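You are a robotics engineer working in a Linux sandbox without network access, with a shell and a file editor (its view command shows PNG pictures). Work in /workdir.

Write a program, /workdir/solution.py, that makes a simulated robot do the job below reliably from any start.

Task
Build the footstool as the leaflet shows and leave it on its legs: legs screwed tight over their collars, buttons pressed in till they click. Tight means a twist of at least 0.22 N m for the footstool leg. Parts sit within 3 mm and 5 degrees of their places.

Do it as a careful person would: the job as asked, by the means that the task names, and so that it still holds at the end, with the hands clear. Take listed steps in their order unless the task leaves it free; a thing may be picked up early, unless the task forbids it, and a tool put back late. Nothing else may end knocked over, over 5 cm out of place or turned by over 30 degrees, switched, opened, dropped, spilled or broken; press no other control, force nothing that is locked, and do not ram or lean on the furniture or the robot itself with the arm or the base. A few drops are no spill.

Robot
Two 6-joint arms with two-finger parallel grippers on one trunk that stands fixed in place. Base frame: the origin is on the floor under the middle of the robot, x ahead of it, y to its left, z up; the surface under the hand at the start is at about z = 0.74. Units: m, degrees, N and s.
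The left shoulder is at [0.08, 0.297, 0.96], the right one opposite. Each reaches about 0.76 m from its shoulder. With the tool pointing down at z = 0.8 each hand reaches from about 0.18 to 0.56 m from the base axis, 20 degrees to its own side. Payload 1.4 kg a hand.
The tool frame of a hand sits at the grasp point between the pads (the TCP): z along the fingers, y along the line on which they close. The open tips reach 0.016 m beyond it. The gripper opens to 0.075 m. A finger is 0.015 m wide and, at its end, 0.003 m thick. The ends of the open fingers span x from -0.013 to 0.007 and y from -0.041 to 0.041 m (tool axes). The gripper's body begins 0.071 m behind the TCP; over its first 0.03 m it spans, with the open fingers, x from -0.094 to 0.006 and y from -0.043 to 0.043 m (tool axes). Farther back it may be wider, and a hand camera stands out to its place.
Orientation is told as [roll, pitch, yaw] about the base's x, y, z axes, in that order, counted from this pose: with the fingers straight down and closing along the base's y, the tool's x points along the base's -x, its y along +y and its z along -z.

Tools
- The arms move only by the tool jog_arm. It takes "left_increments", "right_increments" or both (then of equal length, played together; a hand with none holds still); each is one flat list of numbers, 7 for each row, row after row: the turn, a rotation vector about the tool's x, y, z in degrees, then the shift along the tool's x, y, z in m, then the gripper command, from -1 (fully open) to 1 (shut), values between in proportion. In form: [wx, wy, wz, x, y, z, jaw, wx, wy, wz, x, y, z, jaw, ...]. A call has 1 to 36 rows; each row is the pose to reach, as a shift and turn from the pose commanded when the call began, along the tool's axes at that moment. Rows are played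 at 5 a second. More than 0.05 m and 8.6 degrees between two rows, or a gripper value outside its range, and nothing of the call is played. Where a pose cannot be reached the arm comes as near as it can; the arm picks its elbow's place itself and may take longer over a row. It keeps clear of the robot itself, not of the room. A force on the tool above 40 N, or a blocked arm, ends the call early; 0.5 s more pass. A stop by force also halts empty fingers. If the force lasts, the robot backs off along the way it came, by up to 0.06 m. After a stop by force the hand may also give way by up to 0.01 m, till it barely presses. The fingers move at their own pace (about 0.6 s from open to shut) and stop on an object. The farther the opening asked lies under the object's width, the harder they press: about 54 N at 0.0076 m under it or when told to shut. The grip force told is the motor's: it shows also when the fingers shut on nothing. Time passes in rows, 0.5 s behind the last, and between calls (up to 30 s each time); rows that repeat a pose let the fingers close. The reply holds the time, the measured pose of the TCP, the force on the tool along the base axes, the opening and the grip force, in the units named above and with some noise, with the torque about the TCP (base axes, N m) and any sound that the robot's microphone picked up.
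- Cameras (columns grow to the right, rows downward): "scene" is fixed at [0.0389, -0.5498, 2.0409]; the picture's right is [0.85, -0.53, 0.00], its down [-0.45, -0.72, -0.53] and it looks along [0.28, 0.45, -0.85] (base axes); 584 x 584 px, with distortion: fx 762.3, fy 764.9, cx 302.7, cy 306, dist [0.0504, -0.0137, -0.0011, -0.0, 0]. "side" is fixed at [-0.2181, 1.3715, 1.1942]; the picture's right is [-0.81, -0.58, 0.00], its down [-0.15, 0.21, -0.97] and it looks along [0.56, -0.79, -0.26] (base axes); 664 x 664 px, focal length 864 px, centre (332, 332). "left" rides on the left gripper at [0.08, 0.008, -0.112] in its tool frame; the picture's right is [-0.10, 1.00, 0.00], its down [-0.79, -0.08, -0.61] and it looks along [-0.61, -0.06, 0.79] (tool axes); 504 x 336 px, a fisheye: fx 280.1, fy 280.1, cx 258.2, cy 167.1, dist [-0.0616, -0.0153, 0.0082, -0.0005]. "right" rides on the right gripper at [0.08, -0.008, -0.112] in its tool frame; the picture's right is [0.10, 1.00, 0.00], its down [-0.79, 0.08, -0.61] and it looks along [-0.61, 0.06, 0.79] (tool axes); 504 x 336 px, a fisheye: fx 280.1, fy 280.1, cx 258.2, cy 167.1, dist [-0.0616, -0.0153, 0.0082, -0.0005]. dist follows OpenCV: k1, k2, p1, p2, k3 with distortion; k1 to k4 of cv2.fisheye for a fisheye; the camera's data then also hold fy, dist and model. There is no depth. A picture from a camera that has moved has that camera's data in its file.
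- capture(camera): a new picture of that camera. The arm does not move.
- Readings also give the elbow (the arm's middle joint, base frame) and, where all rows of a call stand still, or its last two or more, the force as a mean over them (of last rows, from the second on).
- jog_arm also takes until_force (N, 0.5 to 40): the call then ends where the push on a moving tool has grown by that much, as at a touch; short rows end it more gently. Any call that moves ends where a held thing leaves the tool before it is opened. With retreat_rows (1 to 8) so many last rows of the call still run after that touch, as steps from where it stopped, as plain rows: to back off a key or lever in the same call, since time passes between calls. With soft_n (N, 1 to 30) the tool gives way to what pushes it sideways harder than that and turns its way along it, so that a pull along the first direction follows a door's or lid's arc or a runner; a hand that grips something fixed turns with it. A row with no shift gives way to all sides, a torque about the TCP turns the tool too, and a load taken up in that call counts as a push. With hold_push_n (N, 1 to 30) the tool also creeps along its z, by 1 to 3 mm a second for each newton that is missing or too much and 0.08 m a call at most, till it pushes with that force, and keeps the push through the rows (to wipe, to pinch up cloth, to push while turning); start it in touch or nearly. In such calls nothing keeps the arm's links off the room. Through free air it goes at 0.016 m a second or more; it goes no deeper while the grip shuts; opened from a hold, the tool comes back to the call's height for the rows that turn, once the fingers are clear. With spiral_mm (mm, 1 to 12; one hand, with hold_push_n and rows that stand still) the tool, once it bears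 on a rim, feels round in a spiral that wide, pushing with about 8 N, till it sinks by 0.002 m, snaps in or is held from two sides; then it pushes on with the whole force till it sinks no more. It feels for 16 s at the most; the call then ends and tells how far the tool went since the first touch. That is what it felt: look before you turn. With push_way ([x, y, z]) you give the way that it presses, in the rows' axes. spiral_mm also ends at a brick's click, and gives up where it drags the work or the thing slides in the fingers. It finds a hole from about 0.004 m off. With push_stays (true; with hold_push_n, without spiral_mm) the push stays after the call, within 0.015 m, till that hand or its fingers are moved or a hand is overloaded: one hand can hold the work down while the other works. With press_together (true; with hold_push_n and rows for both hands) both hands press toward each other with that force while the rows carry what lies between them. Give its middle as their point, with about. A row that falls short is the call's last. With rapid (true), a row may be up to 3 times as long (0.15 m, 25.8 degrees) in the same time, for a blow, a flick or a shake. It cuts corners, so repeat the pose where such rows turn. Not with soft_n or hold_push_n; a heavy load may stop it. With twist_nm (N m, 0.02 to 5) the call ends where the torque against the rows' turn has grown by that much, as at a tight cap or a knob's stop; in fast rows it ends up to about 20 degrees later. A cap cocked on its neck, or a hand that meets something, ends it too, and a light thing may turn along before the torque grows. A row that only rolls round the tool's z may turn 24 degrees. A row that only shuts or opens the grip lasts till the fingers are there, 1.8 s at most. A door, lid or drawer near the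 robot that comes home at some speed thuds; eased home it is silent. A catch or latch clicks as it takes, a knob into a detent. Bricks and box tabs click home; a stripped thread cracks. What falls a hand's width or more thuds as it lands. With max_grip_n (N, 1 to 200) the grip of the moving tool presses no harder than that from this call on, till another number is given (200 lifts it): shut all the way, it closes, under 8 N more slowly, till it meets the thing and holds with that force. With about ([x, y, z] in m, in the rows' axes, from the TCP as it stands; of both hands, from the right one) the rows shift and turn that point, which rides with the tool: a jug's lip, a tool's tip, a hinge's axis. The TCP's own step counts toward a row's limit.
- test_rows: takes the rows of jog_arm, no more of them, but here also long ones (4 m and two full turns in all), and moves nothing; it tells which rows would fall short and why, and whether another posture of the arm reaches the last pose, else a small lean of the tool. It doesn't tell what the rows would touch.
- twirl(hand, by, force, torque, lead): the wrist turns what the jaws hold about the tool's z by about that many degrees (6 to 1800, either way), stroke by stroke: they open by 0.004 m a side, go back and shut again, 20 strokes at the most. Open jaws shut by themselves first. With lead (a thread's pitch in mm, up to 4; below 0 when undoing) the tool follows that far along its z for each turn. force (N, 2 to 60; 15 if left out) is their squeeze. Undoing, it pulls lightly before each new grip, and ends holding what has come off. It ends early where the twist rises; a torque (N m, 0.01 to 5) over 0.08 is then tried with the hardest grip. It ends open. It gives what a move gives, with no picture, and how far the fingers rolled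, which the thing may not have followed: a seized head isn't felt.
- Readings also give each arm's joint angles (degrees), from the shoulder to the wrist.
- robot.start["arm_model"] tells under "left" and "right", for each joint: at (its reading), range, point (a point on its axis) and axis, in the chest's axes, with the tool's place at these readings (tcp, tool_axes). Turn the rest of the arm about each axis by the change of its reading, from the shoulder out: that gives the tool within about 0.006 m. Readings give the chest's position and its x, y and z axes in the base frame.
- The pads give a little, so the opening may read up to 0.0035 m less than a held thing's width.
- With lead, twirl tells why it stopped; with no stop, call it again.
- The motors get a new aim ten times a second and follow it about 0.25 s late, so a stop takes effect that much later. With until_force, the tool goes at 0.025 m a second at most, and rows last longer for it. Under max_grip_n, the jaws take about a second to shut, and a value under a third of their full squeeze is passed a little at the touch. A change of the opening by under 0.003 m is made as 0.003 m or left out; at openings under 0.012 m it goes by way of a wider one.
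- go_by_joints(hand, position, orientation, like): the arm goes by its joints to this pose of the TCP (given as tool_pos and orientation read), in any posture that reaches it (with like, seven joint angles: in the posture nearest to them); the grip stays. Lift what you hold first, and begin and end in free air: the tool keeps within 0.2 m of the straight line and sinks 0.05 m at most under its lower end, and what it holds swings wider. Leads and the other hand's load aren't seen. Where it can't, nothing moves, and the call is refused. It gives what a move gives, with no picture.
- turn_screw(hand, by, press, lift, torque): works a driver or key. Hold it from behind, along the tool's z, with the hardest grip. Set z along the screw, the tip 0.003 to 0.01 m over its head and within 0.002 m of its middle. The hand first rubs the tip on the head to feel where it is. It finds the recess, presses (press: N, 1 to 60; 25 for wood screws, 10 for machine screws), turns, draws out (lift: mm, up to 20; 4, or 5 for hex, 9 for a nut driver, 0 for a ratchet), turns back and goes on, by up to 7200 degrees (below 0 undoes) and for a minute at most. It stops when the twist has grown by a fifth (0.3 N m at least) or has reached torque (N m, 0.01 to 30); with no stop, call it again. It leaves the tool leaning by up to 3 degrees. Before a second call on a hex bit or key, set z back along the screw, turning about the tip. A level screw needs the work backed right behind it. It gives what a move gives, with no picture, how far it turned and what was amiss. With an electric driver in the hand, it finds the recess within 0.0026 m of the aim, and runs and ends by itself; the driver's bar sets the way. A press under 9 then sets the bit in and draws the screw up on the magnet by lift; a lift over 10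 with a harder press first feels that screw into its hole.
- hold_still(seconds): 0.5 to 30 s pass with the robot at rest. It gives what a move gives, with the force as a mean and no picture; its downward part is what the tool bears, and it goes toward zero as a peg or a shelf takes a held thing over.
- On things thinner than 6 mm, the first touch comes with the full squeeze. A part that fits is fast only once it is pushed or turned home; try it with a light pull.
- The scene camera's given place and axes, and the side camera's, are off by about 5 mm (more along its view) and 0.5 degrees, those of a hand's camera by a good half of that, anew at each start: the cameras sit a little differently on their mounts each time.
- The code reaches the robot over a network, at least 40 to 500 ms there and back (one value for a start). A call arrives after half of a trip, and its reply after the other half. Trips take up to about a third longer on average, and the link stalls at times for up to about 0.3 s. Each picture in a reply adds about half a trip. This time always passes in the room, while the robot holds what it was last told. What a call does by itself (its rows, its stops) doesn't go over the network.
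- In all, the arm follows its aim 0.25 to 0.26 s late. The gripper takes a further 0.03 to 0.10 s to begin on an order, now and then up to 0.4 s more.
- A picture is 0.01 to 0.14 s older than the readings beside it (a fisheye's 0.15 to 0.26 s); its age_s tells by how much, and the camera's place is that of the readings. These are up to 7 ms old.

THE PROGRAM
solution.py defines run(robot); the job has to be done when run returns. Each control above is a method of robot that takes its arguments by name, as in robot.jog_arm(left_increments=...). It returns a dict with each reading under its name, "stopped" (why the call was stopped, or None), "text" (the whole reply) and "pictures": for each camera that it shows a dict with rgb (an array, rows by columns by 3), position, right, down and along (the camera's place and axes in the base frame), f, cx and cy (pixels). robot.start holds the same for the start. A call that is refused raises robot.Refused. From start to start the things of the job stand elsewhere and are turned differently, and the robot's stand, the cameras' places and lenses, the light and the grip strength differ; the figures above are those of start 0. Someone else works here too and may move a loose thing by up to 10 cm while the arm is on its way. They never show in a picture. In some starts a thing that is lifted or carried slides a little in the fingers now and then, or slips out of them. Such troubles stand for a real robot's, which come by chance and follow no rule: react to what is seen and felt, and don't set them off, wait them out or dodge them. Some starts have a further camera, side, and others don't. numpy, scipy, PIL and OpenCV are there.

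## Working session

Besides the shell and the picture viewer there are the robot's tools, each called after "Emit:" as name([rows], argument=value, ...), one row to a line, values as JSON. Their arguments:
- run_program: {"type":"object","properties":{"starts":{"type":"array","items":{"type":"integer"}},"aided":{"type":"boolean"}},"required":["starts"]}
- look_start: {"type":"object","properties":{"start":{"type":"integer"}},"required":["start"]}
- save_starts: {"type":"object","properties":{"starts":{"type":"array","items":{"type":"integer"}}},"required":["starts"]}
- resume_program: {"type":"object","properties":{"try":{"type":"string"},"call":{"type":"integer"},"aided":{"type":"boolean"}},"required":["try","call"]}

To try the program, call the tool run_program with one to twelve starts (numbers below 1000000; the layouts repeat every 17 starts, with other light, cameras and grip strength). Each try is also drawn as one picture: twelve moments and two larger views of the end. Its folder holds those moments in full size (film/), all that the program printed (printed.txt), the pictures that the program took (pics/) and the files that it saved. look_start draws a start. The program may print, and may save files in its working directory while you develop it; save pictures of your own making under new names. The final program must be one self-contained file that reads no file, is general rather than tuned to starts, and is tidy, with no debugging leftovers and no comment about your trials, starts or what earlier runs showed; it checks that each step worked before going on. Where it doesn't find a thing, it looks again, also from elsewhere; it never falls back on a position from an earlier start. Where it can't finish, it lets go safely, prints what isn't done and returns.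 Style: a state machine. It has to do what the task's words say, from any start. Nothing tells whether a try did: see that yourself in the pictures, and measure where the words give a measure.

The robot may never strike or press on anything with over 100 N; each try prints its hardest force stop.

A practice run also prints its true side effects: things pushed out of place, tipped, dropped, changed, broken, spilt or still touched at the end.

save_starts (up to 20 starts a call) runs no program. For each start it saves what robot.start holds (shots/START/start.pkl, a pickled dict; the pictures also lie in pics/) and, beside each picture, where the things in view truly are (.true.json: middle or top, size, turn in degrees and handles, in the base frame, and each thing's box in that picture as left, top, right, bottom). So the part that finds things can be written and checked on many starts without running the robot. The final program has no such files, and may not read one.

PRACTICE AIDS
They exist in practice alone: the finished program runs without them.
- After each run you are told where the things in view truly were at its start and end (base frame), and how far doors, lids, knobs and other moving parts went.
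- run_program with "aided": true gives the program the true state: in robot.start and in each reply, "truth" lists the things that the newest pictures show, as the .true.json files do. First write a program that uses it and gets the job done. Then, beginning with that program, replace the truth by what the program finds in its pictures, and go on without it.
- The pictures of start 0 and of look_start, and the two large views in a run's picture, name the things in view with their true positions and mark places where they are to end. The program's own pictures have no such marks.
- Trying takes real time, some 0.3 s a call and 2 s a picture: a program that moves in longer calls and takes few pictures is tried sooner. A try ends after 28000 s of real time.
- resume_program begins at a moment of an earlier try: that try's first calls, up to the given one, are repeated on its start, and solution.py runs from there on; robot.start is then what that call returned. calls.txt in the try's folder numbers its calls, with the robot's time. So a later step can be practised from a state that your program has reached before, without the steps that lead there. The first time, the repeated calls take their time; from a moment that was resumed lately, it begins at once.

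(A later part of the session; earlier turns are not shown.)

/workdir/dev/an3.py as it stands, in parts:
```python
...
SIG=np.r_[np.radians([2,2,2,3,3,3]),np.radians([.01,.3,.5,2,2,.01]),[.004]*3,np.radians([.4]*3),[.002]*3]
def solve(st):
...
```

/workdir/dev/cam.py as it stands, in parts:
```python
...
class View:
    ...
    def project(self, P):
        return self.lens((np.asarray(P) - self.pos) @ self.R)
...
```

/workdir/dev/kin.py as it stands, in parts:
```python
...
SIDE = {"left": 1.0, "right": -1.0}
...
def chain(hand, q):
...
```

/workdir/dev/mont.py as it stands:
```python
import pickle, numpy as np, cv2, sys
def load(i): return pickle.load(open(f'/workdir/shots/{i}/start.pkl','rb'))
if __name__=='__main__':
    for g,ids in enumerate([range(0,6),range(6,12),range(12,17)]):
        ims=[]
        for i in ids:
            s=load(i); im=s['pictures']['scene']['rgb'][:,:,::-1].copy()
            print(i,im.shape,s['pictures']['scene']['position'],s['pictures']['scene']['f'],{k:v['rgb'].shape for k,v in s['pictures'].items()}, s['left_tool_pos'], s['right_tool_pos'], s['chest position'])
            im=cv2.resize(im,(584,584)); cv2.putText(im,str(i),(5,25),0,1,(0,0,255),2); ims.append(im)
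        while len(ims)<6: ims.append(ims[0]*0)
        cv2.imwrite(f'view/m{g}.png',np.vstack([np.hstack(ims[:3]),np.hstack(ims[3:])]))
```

```bash
cd /workdir && cat > dev/an4.py <<'E'
import sys; sys.path.insert(0,'dev')
from an3 import *
def skew(v): return np.array([[0,-v[2],v[1]],[v[2],0,-v[0]],[-v[1],v[0],0]])
data=[]
for st in (1,4,5,9):
    V,L,K,O,th,dv,sd=pickle.load(open(f'dev/ba{st}.pkl','rb'))
    for h in SIDE:
        rows=[]
        for i,v in enumerate(V):
            s=O[:,0]==i
            if v.name!=h or s.sum()<2: continue
            P=L[O[s,1].astype(int)];u=v.project(P)
            G=np.stack([(v.project(P+1e-6*e)-u)/1e-6 for e in np.eye(3)],-1)
            Gc=np.concatenate([-G,np.cross(G,(P-v.pos)[:,None,:])],-1).reshape(-1,6)
            q=v.q+th[h][:6]+th[h][6:12]*v.g
            p,R,pts,ax=chain(h,q)
            Jc=np.vstack([np.cross(ax,v.pos-pts).T,ax.T])
            Z=np.zeros((3,3))
            B={'off':(Jc,SIG[:6],th[h][:6]),'grav':(Jc*v.g,SIG[6:12],th[h][6:12]),'mp':(np.vstack([R,Z]),SIG[12:15],th[h][12:15]),'mR':(np.vstack([Z,v.R]),SIG[15:18],th[h][15:18]),'base':(np.vstack([np.eye(3),Z]),[.015]*3,th[h][18:]),
               'dir':(Jc*np.sign(v.qc-v.q),np.radians([.3]*6),0),'lag':(Jc*(v.qc-v.q),[.3]*6,0),'sg':(Jc*np.sign(v.g),np.radians([.3]*6),0),'tg':(Jc*np.tanh(v.g/.15),np.radians([.3]*6),0),
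               'tilt':(np.vstack([-skew(v.pos-pts[0]),np.eye(3)]),[.02]*3,0),
               'len':(np.vstack([np.array([(pts[k+1]-pts[k])/np.linalg.norm(pts[k+1]-pts[k]) for k in (0,1,2,3)]+[ax[1]]).T,np.zeros((3,5))]),[.003]*5,0),
               'gain':(Jc*v.q,[.02]*6,0),
               'sin':(np.hstack([Jc*np.sin(v.q),Jc*np.cos(v.q)]),[.01]*12,0),
               'sin2':(np.hstack([Jc*np.sin(2*v.q),Jc*np.cos(2*v.q)]),[.01]*12,0),
               'axes':(np.array([np.r_[np.cross(a,v.pos-pts[k]),a] for k,a in [(1,np.cross(ax[0],ax[1])),(2,(pts[2]-pts[1])/.264),(2,np.cross(ax[1],pts[2]-pts[1])/.264),(3,(pts[3]-pts[2])/.25),(3,np.cross(ax[1],pts[3]-pts[2])/.25),(4,np.cross(ax[3],ax[4])),(5,np.cross(ax[4],ax[5]))]]).T,[.005]*7,0),
               }
            rows.append((Gc,dv[i],B))
        data.append((st,h,rows))
def fit(keys,show=False):
    out=[];ev=0
    for st,h,rows in data:
        A=np.vstack([Gc@np.hstack([B[k][0] for k in keys]) for Gc,d,B in rows]); y=np.concatenate([Gc@(d+sum(B[k][0]@B[k][2] for k in('off','grav','mp','mR','base'))) for Gc,d,B in rows])
        sg=np.concatenate([rows[0][2][k][1] for k in keys])
        Hh=A.T@A/.2**2+np.diag(sg**-2.)
        x=np.linalg.solve(Hh,A.T@y/.2**2); r=y-A@x; out.append(r.std())
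        ev+=r@r/.04+(x/sg)@(x/sg)+np.linalg.slogdet(Hh*np.outer(sg,sg))[1]
        if show:
            o=0;s=''
            for k in keys:
                n=len(rows[0][2][k][1]); 
                if k in show: s+=f' {k}{x[o:o+n]*(1e3 if k in("mp","base","len") else 1 if k in("lag",) else 57.3)}'
                o+=n
            print(st,h,s)
    print(keys[5:],np.array(out),round(ev))
b=['off','grav','mp','mR','base']
if __name__=='__main__':
  fit(b)
  for k in ['dir','lag','sg','tg','tilt','len','gain','sin','sin2','axes']: fit(b+[k])
  for k in ['lag','sg','tg','tilt','len','gain','sin','sin2','axes']: fit(b+['dir',k])
  fit(b+['dir','tilt'],['off','grav','base','dir','tilt'])
E
OMP_NUM_THREADS=1 python3 dev/an4.py
```

```text
[] [0.6  0.55 0.83 0.62 0.71 0.68 0.73 0.8 ] 40688
['dir'] [0.49 0.35 0.63 0.51 0.52 0.3  0.43 0.62] 21391
['lag'] [0.52 0.35 0.53 0.5  0.53 0.32 0.47 0.56] 20415
['sg'] [0.58 0.47 0.8  0.61 0.68 0.66 0.72 0.79] 38091
['tg'] [0.58 0.49 0.81 0.59 0.66 0.66 0.72 0.79] 38077
['tilt'] [0.5  0.52 0.79 0.57 0.56 0.67 0.64 0.64] 32150
['len'] [0.53 0.52 0.8  0.58 0.67 0.67 0.69 0.68] 35576
['gain'] [0.55 0.51 0.79 0.56 0.69 0.65 0.72 0.7 ] 36184
['sin'] [0.53 0.45 0.73 0.54 0.61 0.59 0.7  0.69] 32517
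['sin2'] [0.51 0.43 0.73 0.55 0.59 0.59 0.7  0.69] 31916
['axes'] [0.53 0.52 0.61 0.59 0.64 0.62 0.65 0.73] 32398
['dir', 'lag'] [0.41 0.33 0.47 0.48 0.48 0.27 0.37 0.48] 16209
['dir', 'sg'] [0.48 0.26 0.61 0.5  0.45 0.28 0.42 0.6 ] 19587
['dir', 'tg'] [0.47 0.29 0.62 0.48 0.41 0.29 0.4  0.6 ] 18874
['dir', 'tilt'] [0.29 0.31 0.56 0.43 0.36 0.29 0.29 0.42] 13599
['dir', 'len'] [0.44 0.33 0.61 0.46 0.49 0.29 0.38 0.55] 18607
['dir', 'gain'] [0.45 0.31 0.59 0.46 0.48 0.29 0.42 0.58] 19303
['dir', 'sin'] [0.43 0.28 0.47 0.42 0.44 0.27 0.4  0.55] 16662
['dir', 'sin2'] [0.41 0.26 0.46 0.43 0.37 0.26 0.38 0.55] 15716
['dir', 'axes'] [0.42 0.31 0.42 0.46 0.45 0.28 0.35 0.53] 15890
1 left  off[-0.07 -0.25  0.48 -2.1  -0.01 -2.08] grav[ 0.    0.06  0.05  0.61  1.12 -0.  ] base[-5.16 -0.37  3.2 ] dir[-0.11 -0.1  -0.04 -0.04 -0.08 -0.14] tilt[ 0.29 -0.79 -0.02]
1 right  off[-0.03  0.29 -0.35 -0.15  0.41 -2.91] grav[ 0.    0.04  0.09  0.58  1.47 -0.  ] base[ 1.45 -2.09 -1.8 ] dir[-0.15 -0.07 -0.02 -0.03 -0.08 -0.12] tilt[ 0.11 -0.83 -0.01]
4 left  off[ 0.19  2.13 -2.04  1.88  1.05 -5.65] grav[ 0.    0.01  0.4   0.16  0.83 -0.  ] base[ 8.15 -3.25  2.21] dir[-0.05 -0.12 -0.03 -0.   -0.2  -0.2 ] tilt[-0.82 -1.31  0.06]
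4 right  off[ 0.61  0.74  1.3  -1.2  -3.29  1.41] grav[ 0.    0.02 -0.25  1.01  1.13  0.  ] base[-3.49  3.78  2.39] dir[-0.07  0.03  0.01 -0.04 -0.09 -0.16] tilt[ 0.36 -0.94  0.2 ]
5 left  off[ 0.1   0.56  2.37 -1.25 -0.28 -1.23] grav[ 0.    0.05 -0.36  1.12  1.15 -0.  ] base[ 0.14 -0.9   3.4 ] dir[-0.08 -0.09 -0.06 -0.05 -0.11 -0.05] tilt[-0.07 -0.93  0.03]
5 right  off[ 0.29 -0.69  2.18 -3.37 -1.31 -2.77] grav[ 0.    0.06 -0.29  0.87  0.64 -0.  ] base[-9.17 -0.4   1.41] dir[-0.12 -0.1  -0.1  -0.04 -0.14 -0.16] tilt[ 0.1  -0.3   0.09]
9 left  off[-0.2  -0.7   0.74  0.72  1.27  2.73] grav[ 0.    0.08 -0.17  0.51  0.71 -0.  ] base[ 4.18 -0.57 -4.16] dir[-0.13 -0.04 -0.01 -0.05 -0.08 -0.09] tilt[ 0.12 -0.65 -0.07]
9 right  off[ 0.04  1.06 -0.21  3.82  1.46 -1.28] grav[0.   0.05 0.04 0.89 1.33 0.  ] base[15.86 -7.86 -1.3 ] dir[-0.08 -0.15 -0.06 -0.06 -0.08 -0.14] tilt[ 0.05 -1.64  0.01]
['dir', 'tilt'] [0.29 0.31 0.56 0.43 0.36 0.29 0.29 0.42] 13599
```

```bash
cd /workdir && cat > /tmp/a.py <<'E'
import sys; sys.path.insert(0,'dev')
from an4 import *
cur=b+['dir','tilt']
for k in ['lag','sg','tg','len','gain','sin','sin2','axes']: fit(cur+[k])
cur+=['axes']
for k in ['lag','sg','tg','len','gain','sin','sin2']: fit(cur+[k])
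fit(cur+['lag','tg'],['dir','lag','tg','axes'])
fit(cur+['lag','tg','len','sin','sin2'])
E
OMP_NUM_THREADS=1 python3 /tmp/a.py
```

```text
['dir', 'tilt', 'lag'] [0.26 0.29 0.36 0.4  0.32 0.26 0.25 0.3 ] 9989
['dir', 'tilt', 'sg'] [0.29 0.21 0.56 0.43 0.31 0.27 0.26 0.42] 12476
['dir', 'tilt', 'tg'] [0.28 0.24 0.55 0.38 0.26 0.28 0.22 0.42] 11607
['dir', 'tilt', 'len'] [0.26 0.29 0.55 0.42 0.34 0.28 0.28 0.4 ] 12703
['dir', 'tilt', 'gain'] [0.27 0.27 0.54 0.39 0.33 0.28 0.27 0.41] 12517
['dir', 'tilt', 'sin'] [0.22 0.24 0.45 0.31 0.31 0.26 0.22 0.37] 10139
['dir', 'tilt', 'sin2'] [0.22 0.23 0.43 0.31 0.24 0.25 0.18 0.37] 9462
['dir', 'tilt', 'axes'] [0.24 0.27 0.37 0.39 0.32 0.28 0.26 0.32] 9882
['dir', 'tilt', 'axes', 'lag'] [0.2  0.24 0.28 0.37 0.28 0.25 0.23 0.24] 8188
['dir', 'tilt', 'axes', 'sg'] [0.23 0.19 0.36 0.38 0.26 0.24 0.23 0.3 ] 8771
['dir', 'tilt', 'axes', 'tg'] [0.23 0.22 0.35 0.33 0.22 0.26 0.19 0.31] 8220
['dir', 'tilt', 'axes', 'len'] [0.22 0.26 0.36 0.34 0.31 0.27 0.25 0.3 ] 9222
['dir', 'tilt', 'axes', 'gain'] [0.22 0.25 0.35 0.36 0.29 0.27 0.23 0.28] 9149
['dir', 'tilt', 'axes', 'sin'] [0.19 0.22 0.33 0.25 0.26 0.24 0.18 0.27] 7675
['dir', 'tilt', 'axes', 'sin2'] [0.18 0.2  0.34 0.24 0.21 0.24 0.15 0.27] 7279
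1 left  dir[-0.1  -0.18  0.09 -0.    0.   -0.1 ] axes[-0.52 -0.17 -0.11 -0.13 -0.04  0.04 -0.43] lag[-0.11  0.1  -0.1  -0.03 -0.22 -0.13] tg[ 0.    0.01  0.02  0.02  0.03 -0.  ]
1 right  dir[-0.16  0.03  0.    0.1   0.08 -0.26] axes[ 0.05  0.12 -0.07 -0.13 -0.21  0.38 -0.25] lag[ 0.11 -0.08 -0.02 -0.16 -0.31  0.17] tg[ 0.    0.01  0.    0.19  0.33 -0.  ]
4 left  dir[ 0.03 -0.   -0.05  0.    0.46  0.12] axes[ 1.05  0.37 -0.06  0.22 -0.32 -0.01 -0.12] lag[-0.78 -0.09 -0.01  0.01 -0.91 -0.46] tg[ 0.    0.05 -0.01  0.25  0.25 -0.  ]
4 right  dir[-0.05 -0.05 -0.01  0.04  0.05  0.05] axes[ 0.09 -0.25 -0.06  0.16  0.3  -0.21 -0.24] lag[-0.26  0.07  0.04 -0.11 -0.22 -0.32] tg[0.   0.01 0.02 0.12 0.83 0.  ]
5 left  dir[-0.05 -0.24 -0.16 -0.24  0.01 -0.04] axes[-0.23 -0.15  0.04  0.2   0.02 -0.06  0.01] lag[-0.23  0.12  0.1   0.29 -0.22 -0.05] tg[ 0.   -0.    0.05  0.17  0.94  0.  ]
5 right  dir[-0.08 -0.24 -0.17 -0.13 -0.01  0.  ] axes[ 0.11 -0.04 -0.06 -0.01 -0.1   0.06  0.14] lag[-0.17  0.13  0.1   0.15 -0.17 -0.23] tg[ 0.   -0.02  0.04  0.01  0.53 -0.  ]
9 left  dir[-0.12  0.02  0.05 -0.03 -0.09 -0.09] axes[ 0.1   0.2  -0.09  0.22 -0.03 -0.02  0.01] lag[-0.05 -0.09 -0.06 -0.05  0.03 -0.03] tg[ 0.   -0.02  0.01  0.17  0.48  0.  ]
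9 right  dir[ 0.02 -0.13 -0.09 -0.03 -0.25 -0.05] axes[-0.06  0.28 -0.16  0.24 -0.33  0.   -0.19] lag[-0.38 -0.    0.05 -0.01  0.25 -0.11] tg[ 0.    0.02  0.02  0.03  0.13 -0.  ]
['dir', 'tilt', 'axes', 'lag', 'tg'] [0.2  0.19 0.26 0.29 0.18 0.23 0.17 0.24] 6641
['dir', 'tilt', 'axes', 'lag', 'tg', 'len', 'sin', 'sin2'] [0.14 0.12 0.17 0.15 0.13 0.18 0.1  0.2 ] 5343
```

```bash
cd /workdir && mkdir -p dev/src
cat > dev/src/00_head.py <<'E'
"""Builds the buttoned footstool: collars, legs, turn over, slats, pad, buttons.

Poses are 4 x 4 matrices in the base frame. A hand's frame sits at the grasp point
and equals the base's axes when the fingers point down: x away from its camera,
y along the line on which the fingers close, z toward the wrist.
"""
import os

os.environ.setdefault("OMP_NUM_THREADS", "1")
os.environ.setdefault("OPENBLAS_NUM_THREADS", "1")

import cv2
import numpy as np
from scipy.spatial.transform import Rotation

cv2.setNumThreads(1)

DEG = np.pi / 180
MM = 1e-3
TABLE = 0.74
X, Y, Z = np.eye(3)


class Trouble(Exception):
    """A step did not work out; the job looks again and goes on from what it sees."""


# ---------------------------------------------------------------- geometry

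def turn(axis, angle):
    """Rotation matrices about the x, y or z axis (0, 1, 2) for one angle or many."""
    c, s = np.cos(angle), np.sin(angle)
    i, j = (axis + 1) % 3, (axis + 2) % 3
    R = np.zeros(np.shape(angle) + (3, 3))
    R[..., axis, axis] = 1
    R[..., i, i] = R[..., j, j] = c
    R[..., j, i], R[..., i, j] = s, -s
    return R


def rx(angle):
    return turn(0, angle)


def ry(angle):
    return turn(1, angle)


def rz(angle):
    return turn(2, angle)


def rot(vector):
    return cv2.Rodrigues(np.array(vector, float))[0]


def rotvec(R):
    return Rotation.from_matrix(R).as_rotvec()


def norm(v):
    return np.sqrt(np.sum(np.square(v), -1))


def unit(v):
    return v / (norm(v)[..., None] + 1e-12)


def cross(a, b):
    a, b = np.asarray(a), np.asarray(b)
    return a[..., [1, 2, 0]] * b[..., [2, 0, 1]] - a[..., [2, 0, 1]] * b[..., [1, 2, 0]]


def wrap(angle, period=2 * np.pi):
    return (angle + period / 2) % period - period / 2


def pose(p=(0, 0, 0), R=np.eye(3)):
    T = np.zeros(np.broadcast_shapes(np.shape(p)[:-1], np.shape(R)[:-2]) + (4, 4))
    T[..., :3, :3], T[..., :3, 3], T[..., 3, 3] = R, p, 1
    return T


def inv(T):
    return np.linalg.inv(T)


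def carry(T, points):
    """Points of a frame, seen from outside it."""
    return np.asarray(points, float) @ T[:3, :3].T + T[:3, 3]


def shifted(T, by):
    return pose(T[..., :3, 3] + by, T[..., :3, :3])


def moved(T, twist):
    """The pose shifted by twist[:3] and turned about its own origin by twist[3:]."""
    return pose(T[:3, 3] + twist[:3], rot(twist[3:]) @ T[:3, :3])


def gap(A, B):
    """The twist that takes pose A to pose B."""
    return np.r_[B[:3, 3] - A[:3, 3], rotvec(B[:3, :3] @ A[:3, :3].T)]


def lever(arm):
    """Matrix that refers a twist to a point that lies this far from its own."""
    A = np.eye(6)
    A[:3, 3:] = cross(np.eye(3), arm).T
    return A


def heading(T):
    return np.arctan2(T[1, 0], T[0, 0])


def lean(T):
    return np.arccos(np.clip(T[..., 2, 2], -1, 1))


# ---------------------------------------------------------------- the arms as drawn

SIDE = {"left": 1.0, "right": -1.0}
ROOT = {name: np.array([0.06, 0.3 * sign, 0.96]) for name, sign in SIDE.items()}
LINKS = np.array([[0.02, 0, 0], [0, 0, 0.264], [0.245, 0, 0.06], [0, 0, -0.074],
                  [0, 0, 0], [-0.044, 0, -0.1663]])
JOINT_AXES = (2, 1, 1, 1, 0, 2)
JOINT_LOW = np.array([-140, -80, -66, -172, -83, -113]) * DEG
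JOINT_HIGH = np.array([140, 113, 78, -5, 83, 113]) * DEG
TOOL_AXES = np.array([-1.0, 1.0, -1.0])


def chain(side, q):
    """Hand pose, and each joint's place, axis and link rotation, for one posture or many."""
    q = np.asarray(q, float)
    p = np.broadcast_to(ROOT[side], q.shape[:-1] + (3,))
    R = np.eye(3)
    places, axes, links = [], [], []
    for j, axis in enumerate(JOINT_AXES):
        R = R @ turn(axis, q[..., j])
        places.append(p)
        axes.append(R[..., axis])
        links.append(R)
        p = p + R @ LINKS[j]
    return pose(p, R), np.stack(places, -2), np.stack(axes, -2), np.stack(links, -3)


def forward(side, q):
    return chain(side, q)[0]


def jacobian(side, q, point=None):
    T, places, axes, _ = chain(side, q)
    point = T[:3, 3] if point is None else point
    return np.vstack([cross(axes, point - places).T, axes.T])


def inverse(side, T):
    """Elbow-up joint angles for one hand pose or many; NaN where it is too far."""
    R = T[..., :3, :3]
    w = T[..., :3, 3] - R @ LINKS[5] - ROOT[side]
    swing = np.arctan2(w[..., 1], w[..., 0])
    M = rz(-swing) @ R
    pitch = np.arctan2(M[..., 0, 2], M[..., 2, 2])
    out = np.hypot(w[..., 0], w[..., 1]) - LINKS[0, 0] - LINKS[3, 2] * np.sin(pitch)
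    up = w[..., 2] - LINKS[3, 2] * np.cos(pitch)
    upper, fore = norm(LINKS[1]), norm(LINKS[2])
    k = (out ** 2 + up ** 2 - upper ** 2 - fore ** 2) / (2 * upper * fore)
    bend = np.arccos(np.where(np.abs(k) <= 1, k, np.nan))
    shoulder = np.arctan2(out, up) - np.arctan2(fore * np.sin(bend), upper + fore * k)
    elbow = bend - np.arctan2(LINKS[2, 0], LINKS[2, 2])
    return np.stack([swing, shoulder, elbow, pitch - shoulder - elbow,
                     np.arcsin(np.clip(-M[..., 1, 2], -1, 1)),
                     np.arctan2(M[..., 1, 0], M[..., 1, 1])], -1)


def joint_room(q):
    """How far a posture keeps from the nearest joint limit; below zero if out of reach."""
    return np.nan_to_num(np.minimum(q - JOINT_LOW, JOINT_HIGH - q).min(-1), nan=-1.0)


def weight_torques(side, q):
    """Roughly what the arm's own weight puts on each joint, in N m."""
    T, p, axes, _ = chain(side, q)
    torque = np.zeros(6)
    for mass, centre, joints in ((1.5, (p[1] + p[2]) / 2, 2), (1.0, (p[2] + p[3]) / 2, 3),
                                 (0.45, (p[3] + p[4]) / 2, 4), (0.4, p[4], 5),
                                 (0.7, p[4] - 0.07 * T[:3, 2], 6)):
        moment = cross(centre - p[:joints], -9.81 * mass * Z)
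        torque[:joints] += np.sum(moment * axes[:joints], 1)
    return torque


# ---------------------------------------------------------------- the arms as they are

class Errors:
    """How an arm and its camera differ from their readings: values found from pictures."""

    ZERO, FLEX, PLAY, HANG = slice(0, 6), slice(6, 12), slice(12, 18), slice(18, 24)
    STRAY, STAND, MOUNT = slice(24, 30), slice(30, 36), slice(36, 42)
    SIZE = 42
    USUAL = np.r_[np.zeros(6), 0, 0.04, 0.02, 0.6, 0.7, 0, -0.1, -0.07, -0.04, -0.04, -0.1, -0.13,
                  0, 0, 0, 0.1, 0.2, 0, np.zeros(6), 0, 0, 0, 0, -0.7, 0, np.zeros(6)] * DEG
    SPREAD = np.r_[np.r_[0.8, 1.2, 2, 3, 3, 3, 0.001, 0.05, 0.15, 0.4, 0.5, 0.001, [0.06] * 6,
                         0.001, 0.04, 0.001, 0.12, 0.2, 0.001,
                         0.06, 0.06, 0.06, 0.1, 0.12, 0.15] * DEG,
                   [7 * MM] * 3, np.r_[0.5, 0.6, 0.1] * DEG,
                   [2.5 * MM] * 3, [0.3 * DEG] * 3]

    def __init__(self, side, mount):
        self.side = side
        self.drawn_mount = mount
        self.values = self.USUAL.copy()

    def correct(self, step):
        self.values = self.values + step

    def joint_effects(self, q, slack, load):
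        torque = weight_torques(self.side, q) + load
        return np.hstack([np.eye(6), np.diag(torque), np.diag(slack),
                          np.diag(np.tanh(torque / 0.15)), np.eye(6)])

    def stand(self):
        root = pose(ROOT[self.side])
        return moved(root, self.values[self.STAND]) @ inv(root)

    def mount(self):
        return moved(self.drawn_mount, self.values[self.MOUNT])

    def joints(self, q, slack, load=0.0):
        return q + self.joint_effects(q, slack, load) @ self.values[:30]

    def hand(self, q, slack, load=0.0):
        return self.stand() @ forward(self.side, self.joints(q, slack, load))

    def camera(self, q, slack, load=0.0):
        """The camera's pose, and the twist that each value gives it."""
        hand = self.hand(q, slack, load)
        camera = hand @ self.mount()
        eye = camera[:3, 3]
        effects = np.hstack([jacobian(self.side, self.joints(q, slack, load), eye)
                             @ self.joint_effects(q, slack, load),
                             lever(eye - ROOT[self.side]), np.kron(np.eye(2), hand[:3, :3])])
        return camera, effects
E
cat > dev/src/10_view.py <<'E'


# ---------------------------------------------------------------- pictures

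class View:
    """A picture of a hand's fisheye camera, with the posture in which it was taken."""

    def __init__(self, picture, arm):
        self.rgb = np.asarray(picture["rgb"])[..., :3].astype(np.float32)
        self.focal = np.array([picture["f"], picture.get("fy", picture["f"])], float)
        self.centre = np.array([picture["cx"], picture["cy"]], float)
        self.bulge = np.r_[np.array(picture["dist"], float)[3::-1], 1.0]
        self.arm = arm
        self.posture = (arm.q.copy(), arm.slack.copy(), arm.load_torques())
        self.opening = arm.opening
        self.pose = arm.errors.camera(*self.posture)[0]

    def lens(self, P):
        """Pixels of points given in the camera's frame."""
        r = np.hypot(P[..., 0], P[..., 1]) + 1e-12
        angle = np.minimum(np.arctan2(r, P[..., 2]), 1.5)
        scale = angle * np.polyval(self.bulge, angle ** 2) / r
        return P[..., :2] * scale[..., None] * self.focal + self.centre

    def project(self, P):
        return self.lens((np.asarray(P) - self.pose[:3, 3]) @ self.pose[:3, :3])

    def slopes(self, P, origin):
        """Pixels of points, and how they move under a twist of the points about an origin."""
        U = self.project(P[:, None] + 1e-6 * np.eye(4, 3, -1))
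        G = (U[:, 1:] - U[:, :1]).transpose(0, 2, 1) / 1e-6
        return U[:, 0], np.concatenate([G, cross((P - origin)[:, None], G)], -1)

    def rays(self, pixels):
        d = (np.asarray(pixels, float) - self.centre) / self.focal
        r = norm(d) + 1e-12
        angle = r
        for _ in range(8):
            angle = r / np.polyval(self.bulge, angle ** 2)
        rays = np.concatenate([d * (np.sin(angle) / r)[..., None], np.cos(angle)[..., None]], -1)
        return rays @ self.pose[:3, :3].T

    def on_level(self, pixels, z):
        rays = self.rays(pixels)
        reach = (z - self.pose[2, 3]) / np.minimum(rays[..., 2], -1e-3)
        return self.pose[:3, 3] + rays * reach[..., None]

    def inside(self, pixels, margin=3):
        rows, columns = self.rgb.shape[:2]
        u, v = pixels[..., 0], pixels[..., 1]
        return ((u > margin) & (u < columns - 1 - margin) & (v > margin) & (v < rows - 1 - margin)
                & (norm((pixels - self.centre) / self.focal) < 0.93 - margin / self.focal[0]))


def disc(size):
    return cv2.getStructuringElement(cv2.MORPH_ELLIPSE, (size, size))


def patches(mask, least, most):
    """The connected patches of a mask that keep off its rim: window, own mask, area."""
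    count, labels, stats, _ = cv2.connectedComponentsWithStats(mask.astype(np.uint8))
    for i in range(1, count):
        x, y, w, h, area = stats[i]
        if (least <= area <= most and x >= 4 and y >= 4
                and x + w <= mask.shape[1] - 4 and y + h <= mask.shape[0] - 4):
            window = np.s_[y - 4:y + h + 4, x - 4:x + w + 4]
            yield window, (labels[window] == i).astype(np.uint8), area


def centroid(window, weights):
    v, u = np.mgrid[window]
    return np.array([np.sum(weights * u), np.sum(weights * v)]) / weights.sum()


def dark_dots(rgb):
    """Middles of small dark spots in warm-coloured surfaces: the holes of the parts."""
    red = cv2.GaussianBlur(rgb[..., 0], (0, 0), 0.5)
    depth = 1 - (red + 4) / (cv2.morphologyEx(red, cv2.MORPH_CLOSE, disc(17)) + 4)
    found = []
    for window, own, area in patches(depth > 0.3, 4, 260):
        h, w = np.array(own.shape) - 8
        if max(w, h) > 3 * min(w, h) or area < 0.5 * w * h or depth[window][own > 0].max() < 0.42:
            continue
        near = cv2.dilate(own, np.ones((3, 3)))
        ring = cv2.dilate(own, disc(7)) > near
        r, _, b = rgb[window][ring].T
        if np.percentile((r - b) / (r + b + 8), 10) > 0.03 and np.mean(depth[window][ring] > 0.3) < 0.05:
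            found.append(centroid(window, np.clip(depth[window] - 0.15, 0, 0.5) * near))
    return np.array(found).reshape(-1, 2)


def yellow_ovals(rgb):
    """Middles of whole yellow ovals: the heads of the buttons."""
    r, g, b = cv2.GaussianBlur(rgb, (0, 0), 0.7).transpose(2, 0, 1)
    mask = ((g - b - 0.5 * np.abs(r - g)) / (g + 10) > 0.3) & (g > 40)
    found = []
    for window, own, _ in patches(mask, 60, 3000):
        outline = max(cv2.findContours(own, cv2.RETR_EXTERNAL, cv2.CHAIN_APPROX_NONE)[0], key=len)
        width, length = cv2.fitEllipse(outline)[1]
        if abs(cv2.contourArea(outline) / (np.pi * width * length / 4 + 1e-9) - 1) < 0.04:
            found.append(centroid(window, own))
    return np.array(found).reshape(-1, 2)
E
python3 - <<'E'
import sys; sys.path.insert(0,'/workdir/dev')
from mont import *
ims=[]
for i,c,box in((0,'side',(390,40,590,290)),(7,'scene',(420,20,584,230)),(14,'side',(330,60,560,340)),(9,'scene',(200,0,400,230)),(2,'scene',(70,110,270,350))):
    im=load(i)['pictures'][c]['rgb'][box[1]:box[3],box[0]:box[2],::-1]
    im=((im/255.)**.6*255).astype(np.uint8)
    ims.append(cv2.resize(im,(int(im.shape[1]*480/im.shape[0]),480),interpolation=cv2.INTER_CUBIC))
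cv2.imwrite('/workdir/view/a.png',np.hstack(ims))
E
```

```text
(no output)
```

View /workdir/view/a.png

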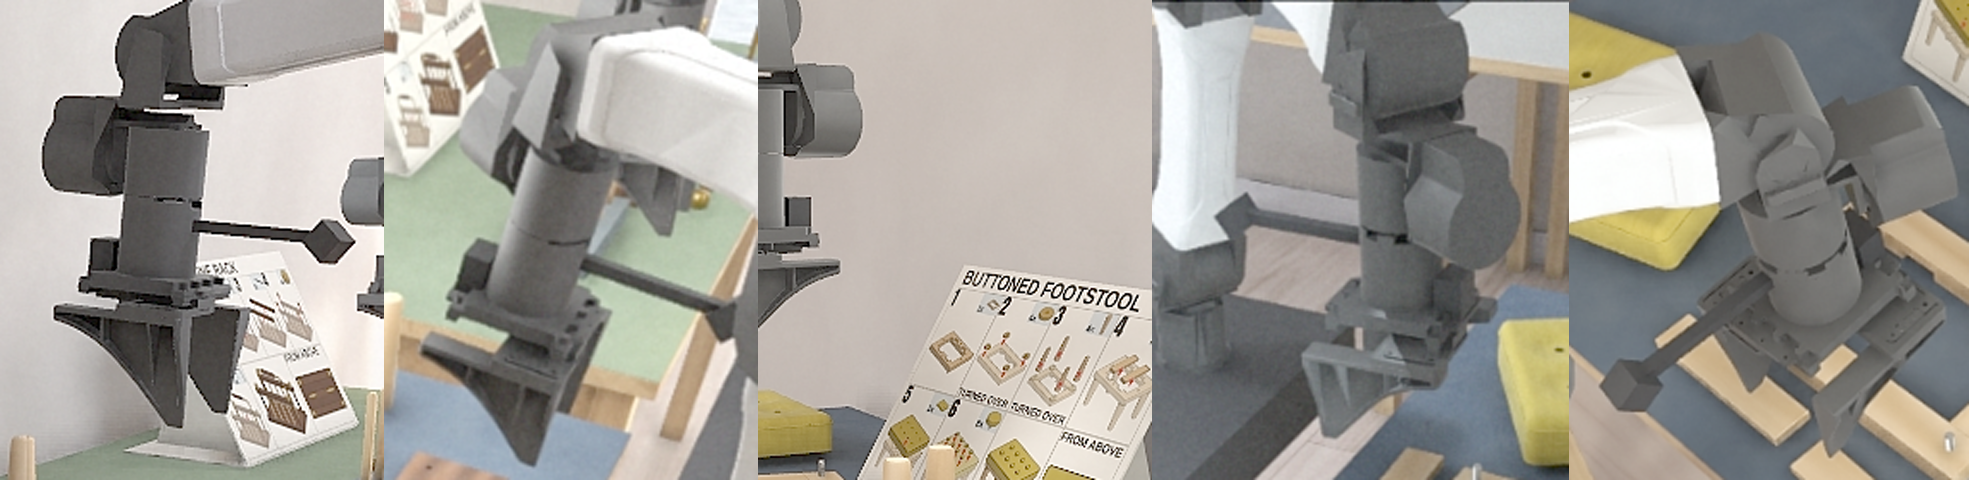

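```bash
cd /workdir && cat > dev/src/20_belief.py <<'E'


# ---------------------------------------------------------------- joint estimate

class Belief:
    """A Kalman filter over items (arm errors, landmarks, parts) that can each be corrected."""

    def __init__(self):
        self.index = {}
        self.P = np.zeros((0, 0))

    def forget(self, item, spread):
        """Enter an item, or make it uncertain again and unrelated to the others."""
        spread = np.asarray(spread, float)
        if item not in self.index:
            self.index[item] = np.arange(len(spread)) + len(self.P)
            self.P = np.pad(self.P, (0, len(spread)))
        i = self.index[item]
        self.P[i, :] = self.P[:, i] = 0
        self.P[i, i] = spread ** 2

    def blur(self, item, spread):
        i = self.index[item]
        self.P[i, i] += np.square(spread)

    def fade(self, item, part, kept, spread):
        i = self.index[item][part]
        self.P[i, :] *= kept[:, None]
        self.P[:, i] *= kept
        self.P[i, i] += (1 - kept ** 2) * spread ** 2

    def effects(self, pieces):
        H = np.zeros((len(pieces[0][1]), len(self.P)))
        for item, matrix in pieces:
            H[:, self.index[item]] += matrix
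        return H

    def update(self, H, misfit):
        """Take in measurements whose noise has been scaled to one."""
        HP = H @ self.P
        gain = np.linalg.solve(HP @ H.T + np.eye(len(H)), HP).T
        step = gain @ misfit
        self.P = self.P - gain @ HP
        self.P = (self.P + self.P.T) / 2
        for item, i in self.index.items():
            item.correct(step[i])

    def enter_posture(self, view):
        """What no model of the arm explains holds only near the posture where it was seen."""
        errors, q = view.arm.errors, view.posture[0]
        way = np.abs(q - errors.last_seen)
        kept = 0.97 * np.exp(-way / (6 * DEG) - norm(way) / (40 * DEG))
        self.fade(errors, Errors.STRAY, kept, Errors.SPREAD[Errors.STRAY])
        errors.last_seen = q


class Landmark:
    """A hole or a button's head, as a point."""

    LEVELS = {"dot": (TABLE + 0.018, 0.018), "oval": (TABLE + 0.0185, 0.003)}

    def __init__(self, kind, place):
        self.kind, self.place, self.sightings = kind, place, 0

    def correct(self, step):
        self.place = self.place + step


def best_pairing(expected, S, found, allowed, credit):
    """The set of (expected, found) pairs that is most likely taken together."""
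    count = len(expected)
    own = np.arange(count)

    def merits(mean, cov):
        blocks = cov.reshape(count, 2, count, 2)[own, :, own]
        d = found[None] - mean.reshape(-1, 1, 2)
        distance = np.einsum("lfi,lij,lfj->lf", d, np.linalg.inv(blocks), d)
        merit = (credit - np.log(np.linalg.det(blocks)) / 2)[:, None] - distance / 2
        return np.where(allowed & (distance < 14), merit, -np.inf)

    first = merits(expected.ravel(), S)
    best, best_total, tried = [], 0.0, set()
    for flat in np.argsort(-first, axis=None)[:60]:
        pair = np.unravel_index(flat, first.shape)
        if pair in tried or not np.isfinite(first[pair]):
            continue
        mean, cov, merit, pairs, total = expected.ravel(), S, first, [], 0.0
        while merit[pair] > 0 or not pairs:
            pairs.append(pair)
            total += merit[pair]
            i = slice(2 * pair[0], 2 * pair[0] + 2)
            gain = cov[:, i] @ np.linalg.inv(cov[i, i] + 1e-3 * np.eye(2))
            mean, cov = mean + gain @ (found[pair[1]] - mean[i]), cov - gain @ cov[i]
            merit = merits(mean, cov)
            merit[[a for a, _ in pairs]] = merit[:, [b for _, b in pairs]] = -np.inf
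            pair = np.unravel_index(merit.argmax(), merit.shape)
        tried.update(pairs)
        if total > best_total:
            best, best_total = pairs, total
    return best


def calibrate(arms, views):
    """Find the arms' errors from the holes and buttons that the views have in common."""
    belief, marks, noise = Belief(), [], 0.7
    for arm in arms:
        belief.forget(arm.errors, Errors.SPREAD)

    def expect(view, some):
        errors = view.arm.errors
        view.pose, effects = errors.camera(*view.posture)
        pixels, G = view.slopes(np.array([m.place for m in some]), view.pose[:3, 3])
        return pixels, np.vstack([belief.effects([(errors, -g @ effects), (m, g[:, :3])])
                                  for m, g in zip(some, G)])

    def take_in(view, some, seen):
        if some:
            pixels, H = expect(view, some)
            belief.update(H / noise, (seen - pixels).ravel() / noise)
            view.pose = view.arm.errors.camera(*view.posture)[0]
            for mark in some:
                mark.sightings += 1

    for view in views:
        belief.enter_posture(view)
        view.pose = view.arm.errors.camera(*view.posture)[0]
        dots = dark_dots(view.rgb)
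        ovals = [o for o in yellow_ovals(view.rgb) if np.all(norm(dots - o) > 6)]
        found = np.vstack([dots, *ovals])
        kinds = np.array(["dot"] * len(dots) + ["oval"] * len(ovals))
        places = view.on_level(found, TABLE + 0.018)
        keep = (view.free(found) & (norm(places - view.pose[:3, 3]) < 0.62)
                & (places[:, 0] < 0.8) & (places[:, 0] > 0.12))
        found, kinds = found[keep], kinds[keep]
        shown = [m for m in marks if view.inside(view.project(m.place), -25)]
        pairs = []
        if shown and len(found):
            pixels, H = expect(view, shown)
            pairs = best_pairing(pixels, H @ belief.P @ H.T + noise ** 2 * np.eye(len(H)), found,
                                 np.array([m.kind for m in shown])[:, None] == kinds,
                                 np.array([7.0 if m.sightings > 1 else 5.5 for m in shown]))
            if len(pairs) < 3:
                pairs = []
            take_in(view, [shown[a] for a, _ in pairs], found[[b for _, b in pairs]])
        if pairs or len(marks) < 8:
            fresh = sorted(set(range(len(found))) - {b for _, b in pairs})
            new = [Landmark(kinds[b], view.on_level(found[b], Landmark.LEVELS[kinds[b]][0]))
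                   for b in fresh]
            for mark in new:
                belief.forget(mark, [0.2, 0.2, Landmark.LEVELS[mark.kind][1]])
            take_in(view, new, found[fresh])
            marks += new
        view.paired = len(pairs)  # DEV
    for view in views:
        view.pose = view.arm.errors.camera(*view.posture)[0]
    return [mark for mark in marks if mark.sightings > 1]
E
sed -i 's/        self.values = self.USUAL.copy()/        self.values = self.USUAL.copy()\n        self.last_seen = np.zeros(6)/' dev/src/00_head.py
cat > dev/src/40_arm.py <<'E'


# ---------------------------------------------------------------- moving an arm

OPEN = 0.075
STIFFNESS = np.array([80.0, 80.0, 80.0, 10.0, 10.0, 10.0])
FRICTION = np.array([0.25, 1.1, 1.0, 0.68, 0.68, 0.7]) * DEG


class Arm:
    """One arm: its readings, the aim that it was last given, and motion with friction allowed for."""

    def __init__(self, robot, side):
        self.robot, self.side = robot, side
        self.slack = np.zeros(6)
        self.q = None
        self.read(robot.start)
        self.aim = self.q.copy()
        self.jaw = OPEN
        self.held = None
        self.friction = FRICTION.copy()
        self.offset = np.zeros(6)
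        picture = robot.start["pictures"].get(side) or robot.capture(camera=side)["pictures"][side]
        u, _, vt = np.linalg.svd(np.array([picture["right"], picture["down"], picture["along"]]).T)
        self.errors = Errors(side, inv(forward(side, self.q)) @ pose(picture["position"], u @ vt))

    def read(self, reply):
        side, sign = self.side, SIDE[self.side]
        j = reply[side + "_joint angles"]
        q = np.array([-sign * j[0], j[1], j[3] - 90, j[4] - 90, sign * (j[5] - 90), sign * j[6]]) * DEG
        told = pose(reply[side + "_tool_pos"],
                    Rotation.from_euler("xyz", reply[side + "_orientation"], degrees=True).as_matrix())
        weights = np.repeat([5.0, 0.75], 3)
        A = jacobian(side, q) * weights[:, None]
        q = q + np.linalg.solve(A.T @ A + np.eye(6), A.T @ (gap(forward(side, q), told) * weights))
        self.q = q
        self.opening = reply[side + "_grip_width"]
        self.grip_force = reply[side + "_grip_force"]
        self.force = np.array(reply[side + "_contact_force"])
        self.torque = np.array(reply[side + "_ft_torque"])
        self.reply = reply

    def load_torques(self):
        return np.zeros(6)

    def hand(self):
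        return self.errors.hand(self.q, self.slack, self.load_torques())

    def solve(self, T, slack=None):
        """The readings at which the hand truly has this pose."""
        slack = self.slack if slack is None else slack
        true = inverse(self.side, inv(self.errors.stand()) @ T)
        q = true
        if np.all(np.isfinite(true)):
            for _ in range(2):
                q = q + true - self.errors.joints(q, slack, self.load_torques())
        return q

    def send(self, aims, jaws=None, **options):
        """Play joint aims as rows, one aim a row."""
        jaws = np.broadcast_to(self.jaw if jaws is None else jaws, len(aims))
        for first in range(0, len(aims), 24):
            back, rows = inv(forward(self.side, self.aim)), []
            for aim, jaw in zip(aims[first:first + 24], jaws[first:first + 24]):
                step = back @ forward(self.side, aim)
                rows += [*(rotvec(step[:3, :3]) * TOOL_AXES / DEG), *(step[:3, 3] * TOOL_AXES),
                         np.clip(1 - 2 * jaw / OPEN, -1, 1)]
            before = self.q
            self.read(self.robot.jog_arm(**{self.side + "_increments": [float(v) for v in rows]}, **options))
            self.aim, self.jaw = np.array(aim), float(jaw)
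            if self.reply["stopped"]:
                break
        return self.reply

    def follow(self, postures, rest=1, **options):
        """Go through postures, each joint's aim leading it by what its friction holds back."""
        lead, last, aims = self.aim - self.q - self.offset, self.q, []
        lead = np.clip(lead, -self.friction, self.friction)
        for q in postures:
            way = q - last
            moving = np.abs(way) > 0.02 * DEG
            lead = np.where(moving, np.sign(way) * self.friction, lead)
            self.slack = np.clip(self.slack + way * moving / (0.1 * DEG), -1, 1)
            last = np.where(moving, q, last)
            aims.append(q + lead + self.offset)
        return self.send(self.in_rows(aims) + aims[-1:] * rest, **options)

    def in_rows(self, aims):
        rows, last = [], self.aim
        for aim in aims:
            step = gap(forward(self.side, last), forward(self.side, aim))
            count = int(max(norm(step[:3]) / 0.046, norm(step[3:]) / (7.6 * DEG))) + 1
            rows += list(np.linspace(last, aim, count + 1)[1:])
            last = aim
        return rows

    def swing(self, q, **options):
        T = forward(self.side, np.linspace(self.q, q, 9))
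        steps = np.array([gap(a, b) for a, b in zip(T, T[1:])])
        count = int(8 * max(norm(steps[:, :3]).max() / 0.042, norm(steps[:, 3:]).max() / (7 * DEG))) + 1
        return self.follow(np.linspace(self.q, q, count + 1)[1:], **options)

    def glide(self, T, step=0.02, **options):
        start = self.hand()
        way = gap(start, T)
        count = int(max(norm(way[:3]) / step, norm(way[3:]) / (6 * DEG))) + 1
        postures = [self.solve(moved(start, way * (i + 1) / count)) for i in range(count)]
        if joint_room(np.array(postures)).min() < -3 * DEG:
            raise Trouble("out of reach")
        return self.follow(postures, **options)

    def look(self):
        return View(self.robot.capture(camera=self.side)["pictures"][self.side], self)
E
cat > dev/build.sh <<'E'
#!/bin/bash
cd /workdir; cat dev/src/*.py > dev/lib.py; cat dev/lib.py "$@" > solution.py
E
chmod +x dev/build.sh
cat > dev/t_survey.py <<'E'

SURVEY = {
    "left": [(0.32, 0.08, 0.97, 0, 0, -25), (0.40, 0.00, 0.95, 8, 0, -85), (0.52, 0.10, 0.95, -8, -25, -35),
             (0.41, 0.36, 0.98, 12, 8, -95), (0.25, 0.33, 0.98, -5, 8, -5), (0.43, 0.16, 0.96, -14, 5, 70),
             (0.40, 0.46, 0.98, -8, -5, 85), (0.28, 0.58, 0.98, 12, 0, 10)],
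    "right": [(0.32, -0.12, 0.97, 0, 0, 15), (0.42, -0.02, 0.95, -10, -5, 80), (0.52, -0.16, 0.95, 8, -25, 15),
              (0.42, -0.10, 0.96, 14, 5, -65), (0.40, -0.33, 0.97, 6, -3, -90), (0.25, -0.35, 0.98, 5, 8, 0),
              (0.42, -0.45, 0.96, -12, 5, 75), (0.50, -0.27, 0.95, -22, 0, 90)]}
PARK=np.array([40,-35,45,-25,0,0])*DEG
def placed(x,y,z,r,p,w): return pose([x,y,z],rz(w*DEG)@ry(p*DEG)@rx(r*DEG))
import pickle
class Rec:
    def __init__(s,r): s.r=r; s.log=[('start',{},r.start)]; s.start=r.start; s.Refused=r.Refused
    def __getattr__(s,n):
        def f(**k):
            x=getattr(s.r,n)(**k); s.log.append((n,k,x)); return x
        return f
def run(robot):
    np.set_printoptions(precision=2,suppress=True,linewidth=170)
    robot=Rec(robot)
    arms={s:Arm(robot,s) for s in SIDE}
    views=[]
    park=lambda a:a.swing(PARK*[SIDE[a.side],1,1,1,1,1])
    park(arms['right'])
    for s,a in arms.items():
        for P in SURVEY[s]:
            a.swing(inverse(s,placed(*P)),rest=3); views.append(a.look())
        if s=='left': park(a)
    for v in views: v.side=v.arm.side; v.arm=None; v.rgb=v.rgb.astype(np.uint8)
    pickle.dump(([v.__dict__ for v in views],{s:a.errors.drawn_mount for s,a in arms.items()},robot.start),open('survey.pkl','wb'))
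    a=arms['right']; rng=np.random.default_rng(0); out=[]
    for k in range(3):
        a.swing(inverse('right',placed(.35+.07*k,-.2,.93,0,-10*k,20)),rest=2)
        for i in range(3):
            q=a.solve(shifted(a.hand(),rng.normal(0,.003,3)))
            e=[]
            for it in range(3):
                q0=a.q.copy(); a.follow([q],rest=2); e.append(norm(gap(forward('right',a.q),forward('right',q))[:3])*1e3); out.append((q0,q,a.aim.copy(),a.q.copy()))
    pickle.dump(out,open('fine.pkl','wb'))
E
dev/build.sh dev/t_survey.py; python3 - <<'E'
from solution import *
np.set_printoptions(precision=0,suppress=True)
for s in SIDE:
    for P in SURVEY[s]:
        q=inverse(s,placed(*P)); print(q/DEG,round(joint_room(q)/DEG), np.abs(forward(s,q)-placed(*P)).max()<1e-9)
print(forward('left',PARK)[:3,3]*1000)
E
```

```text
[-39.  25. -14. -11.  -0.  14.] 6 True
[-47.  49. -48.  -6.   6. -38.] 1 True
[-20.  43. -37. -29. -14. -14.] 24 True
[ -1.   5.  13. -30.   7. -96.] 17 True
[  9.   0.  17.  -8.  -3. -13.] 3 True
[-12.  16.   4. -33.  -7.  83.] 28 True
[ 31.  20.  -9. -20.  -1.  54.] 15 True
[ 43.  20.  -8. -19.  10. -34.] 14 True
[ 32.  19.  -5. -14.  -0. -17.] 9 True
[ 43.  42. -36. -16.  -5.  37.] 11 True
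[ 14.  34. -22. -37.   8.   1.] 32 True
[ 21.  18.   0. -32.   6. -87.] 26 True
[-11.  11.   5. -22.  -2. -78.] 17 True
[-14.   1.  16.  -8.   3.  14.] 3 True
[-14.  14.   5. -31.  -5.  90.] 23 True
[ 11.  19.   2. -44.  -4.  80.] 33 True
[167. 390. 949.]
```

```bash
cd /workdir && sed -i 's/PARK=np.array(\[40,-35,45,-25,0,0\])/PARK=np.array([70,-10,22,-20,0,0])/' dev/t_survey.py && dev/build.sh dev/t_survey.py
```

```text
(no output)
```

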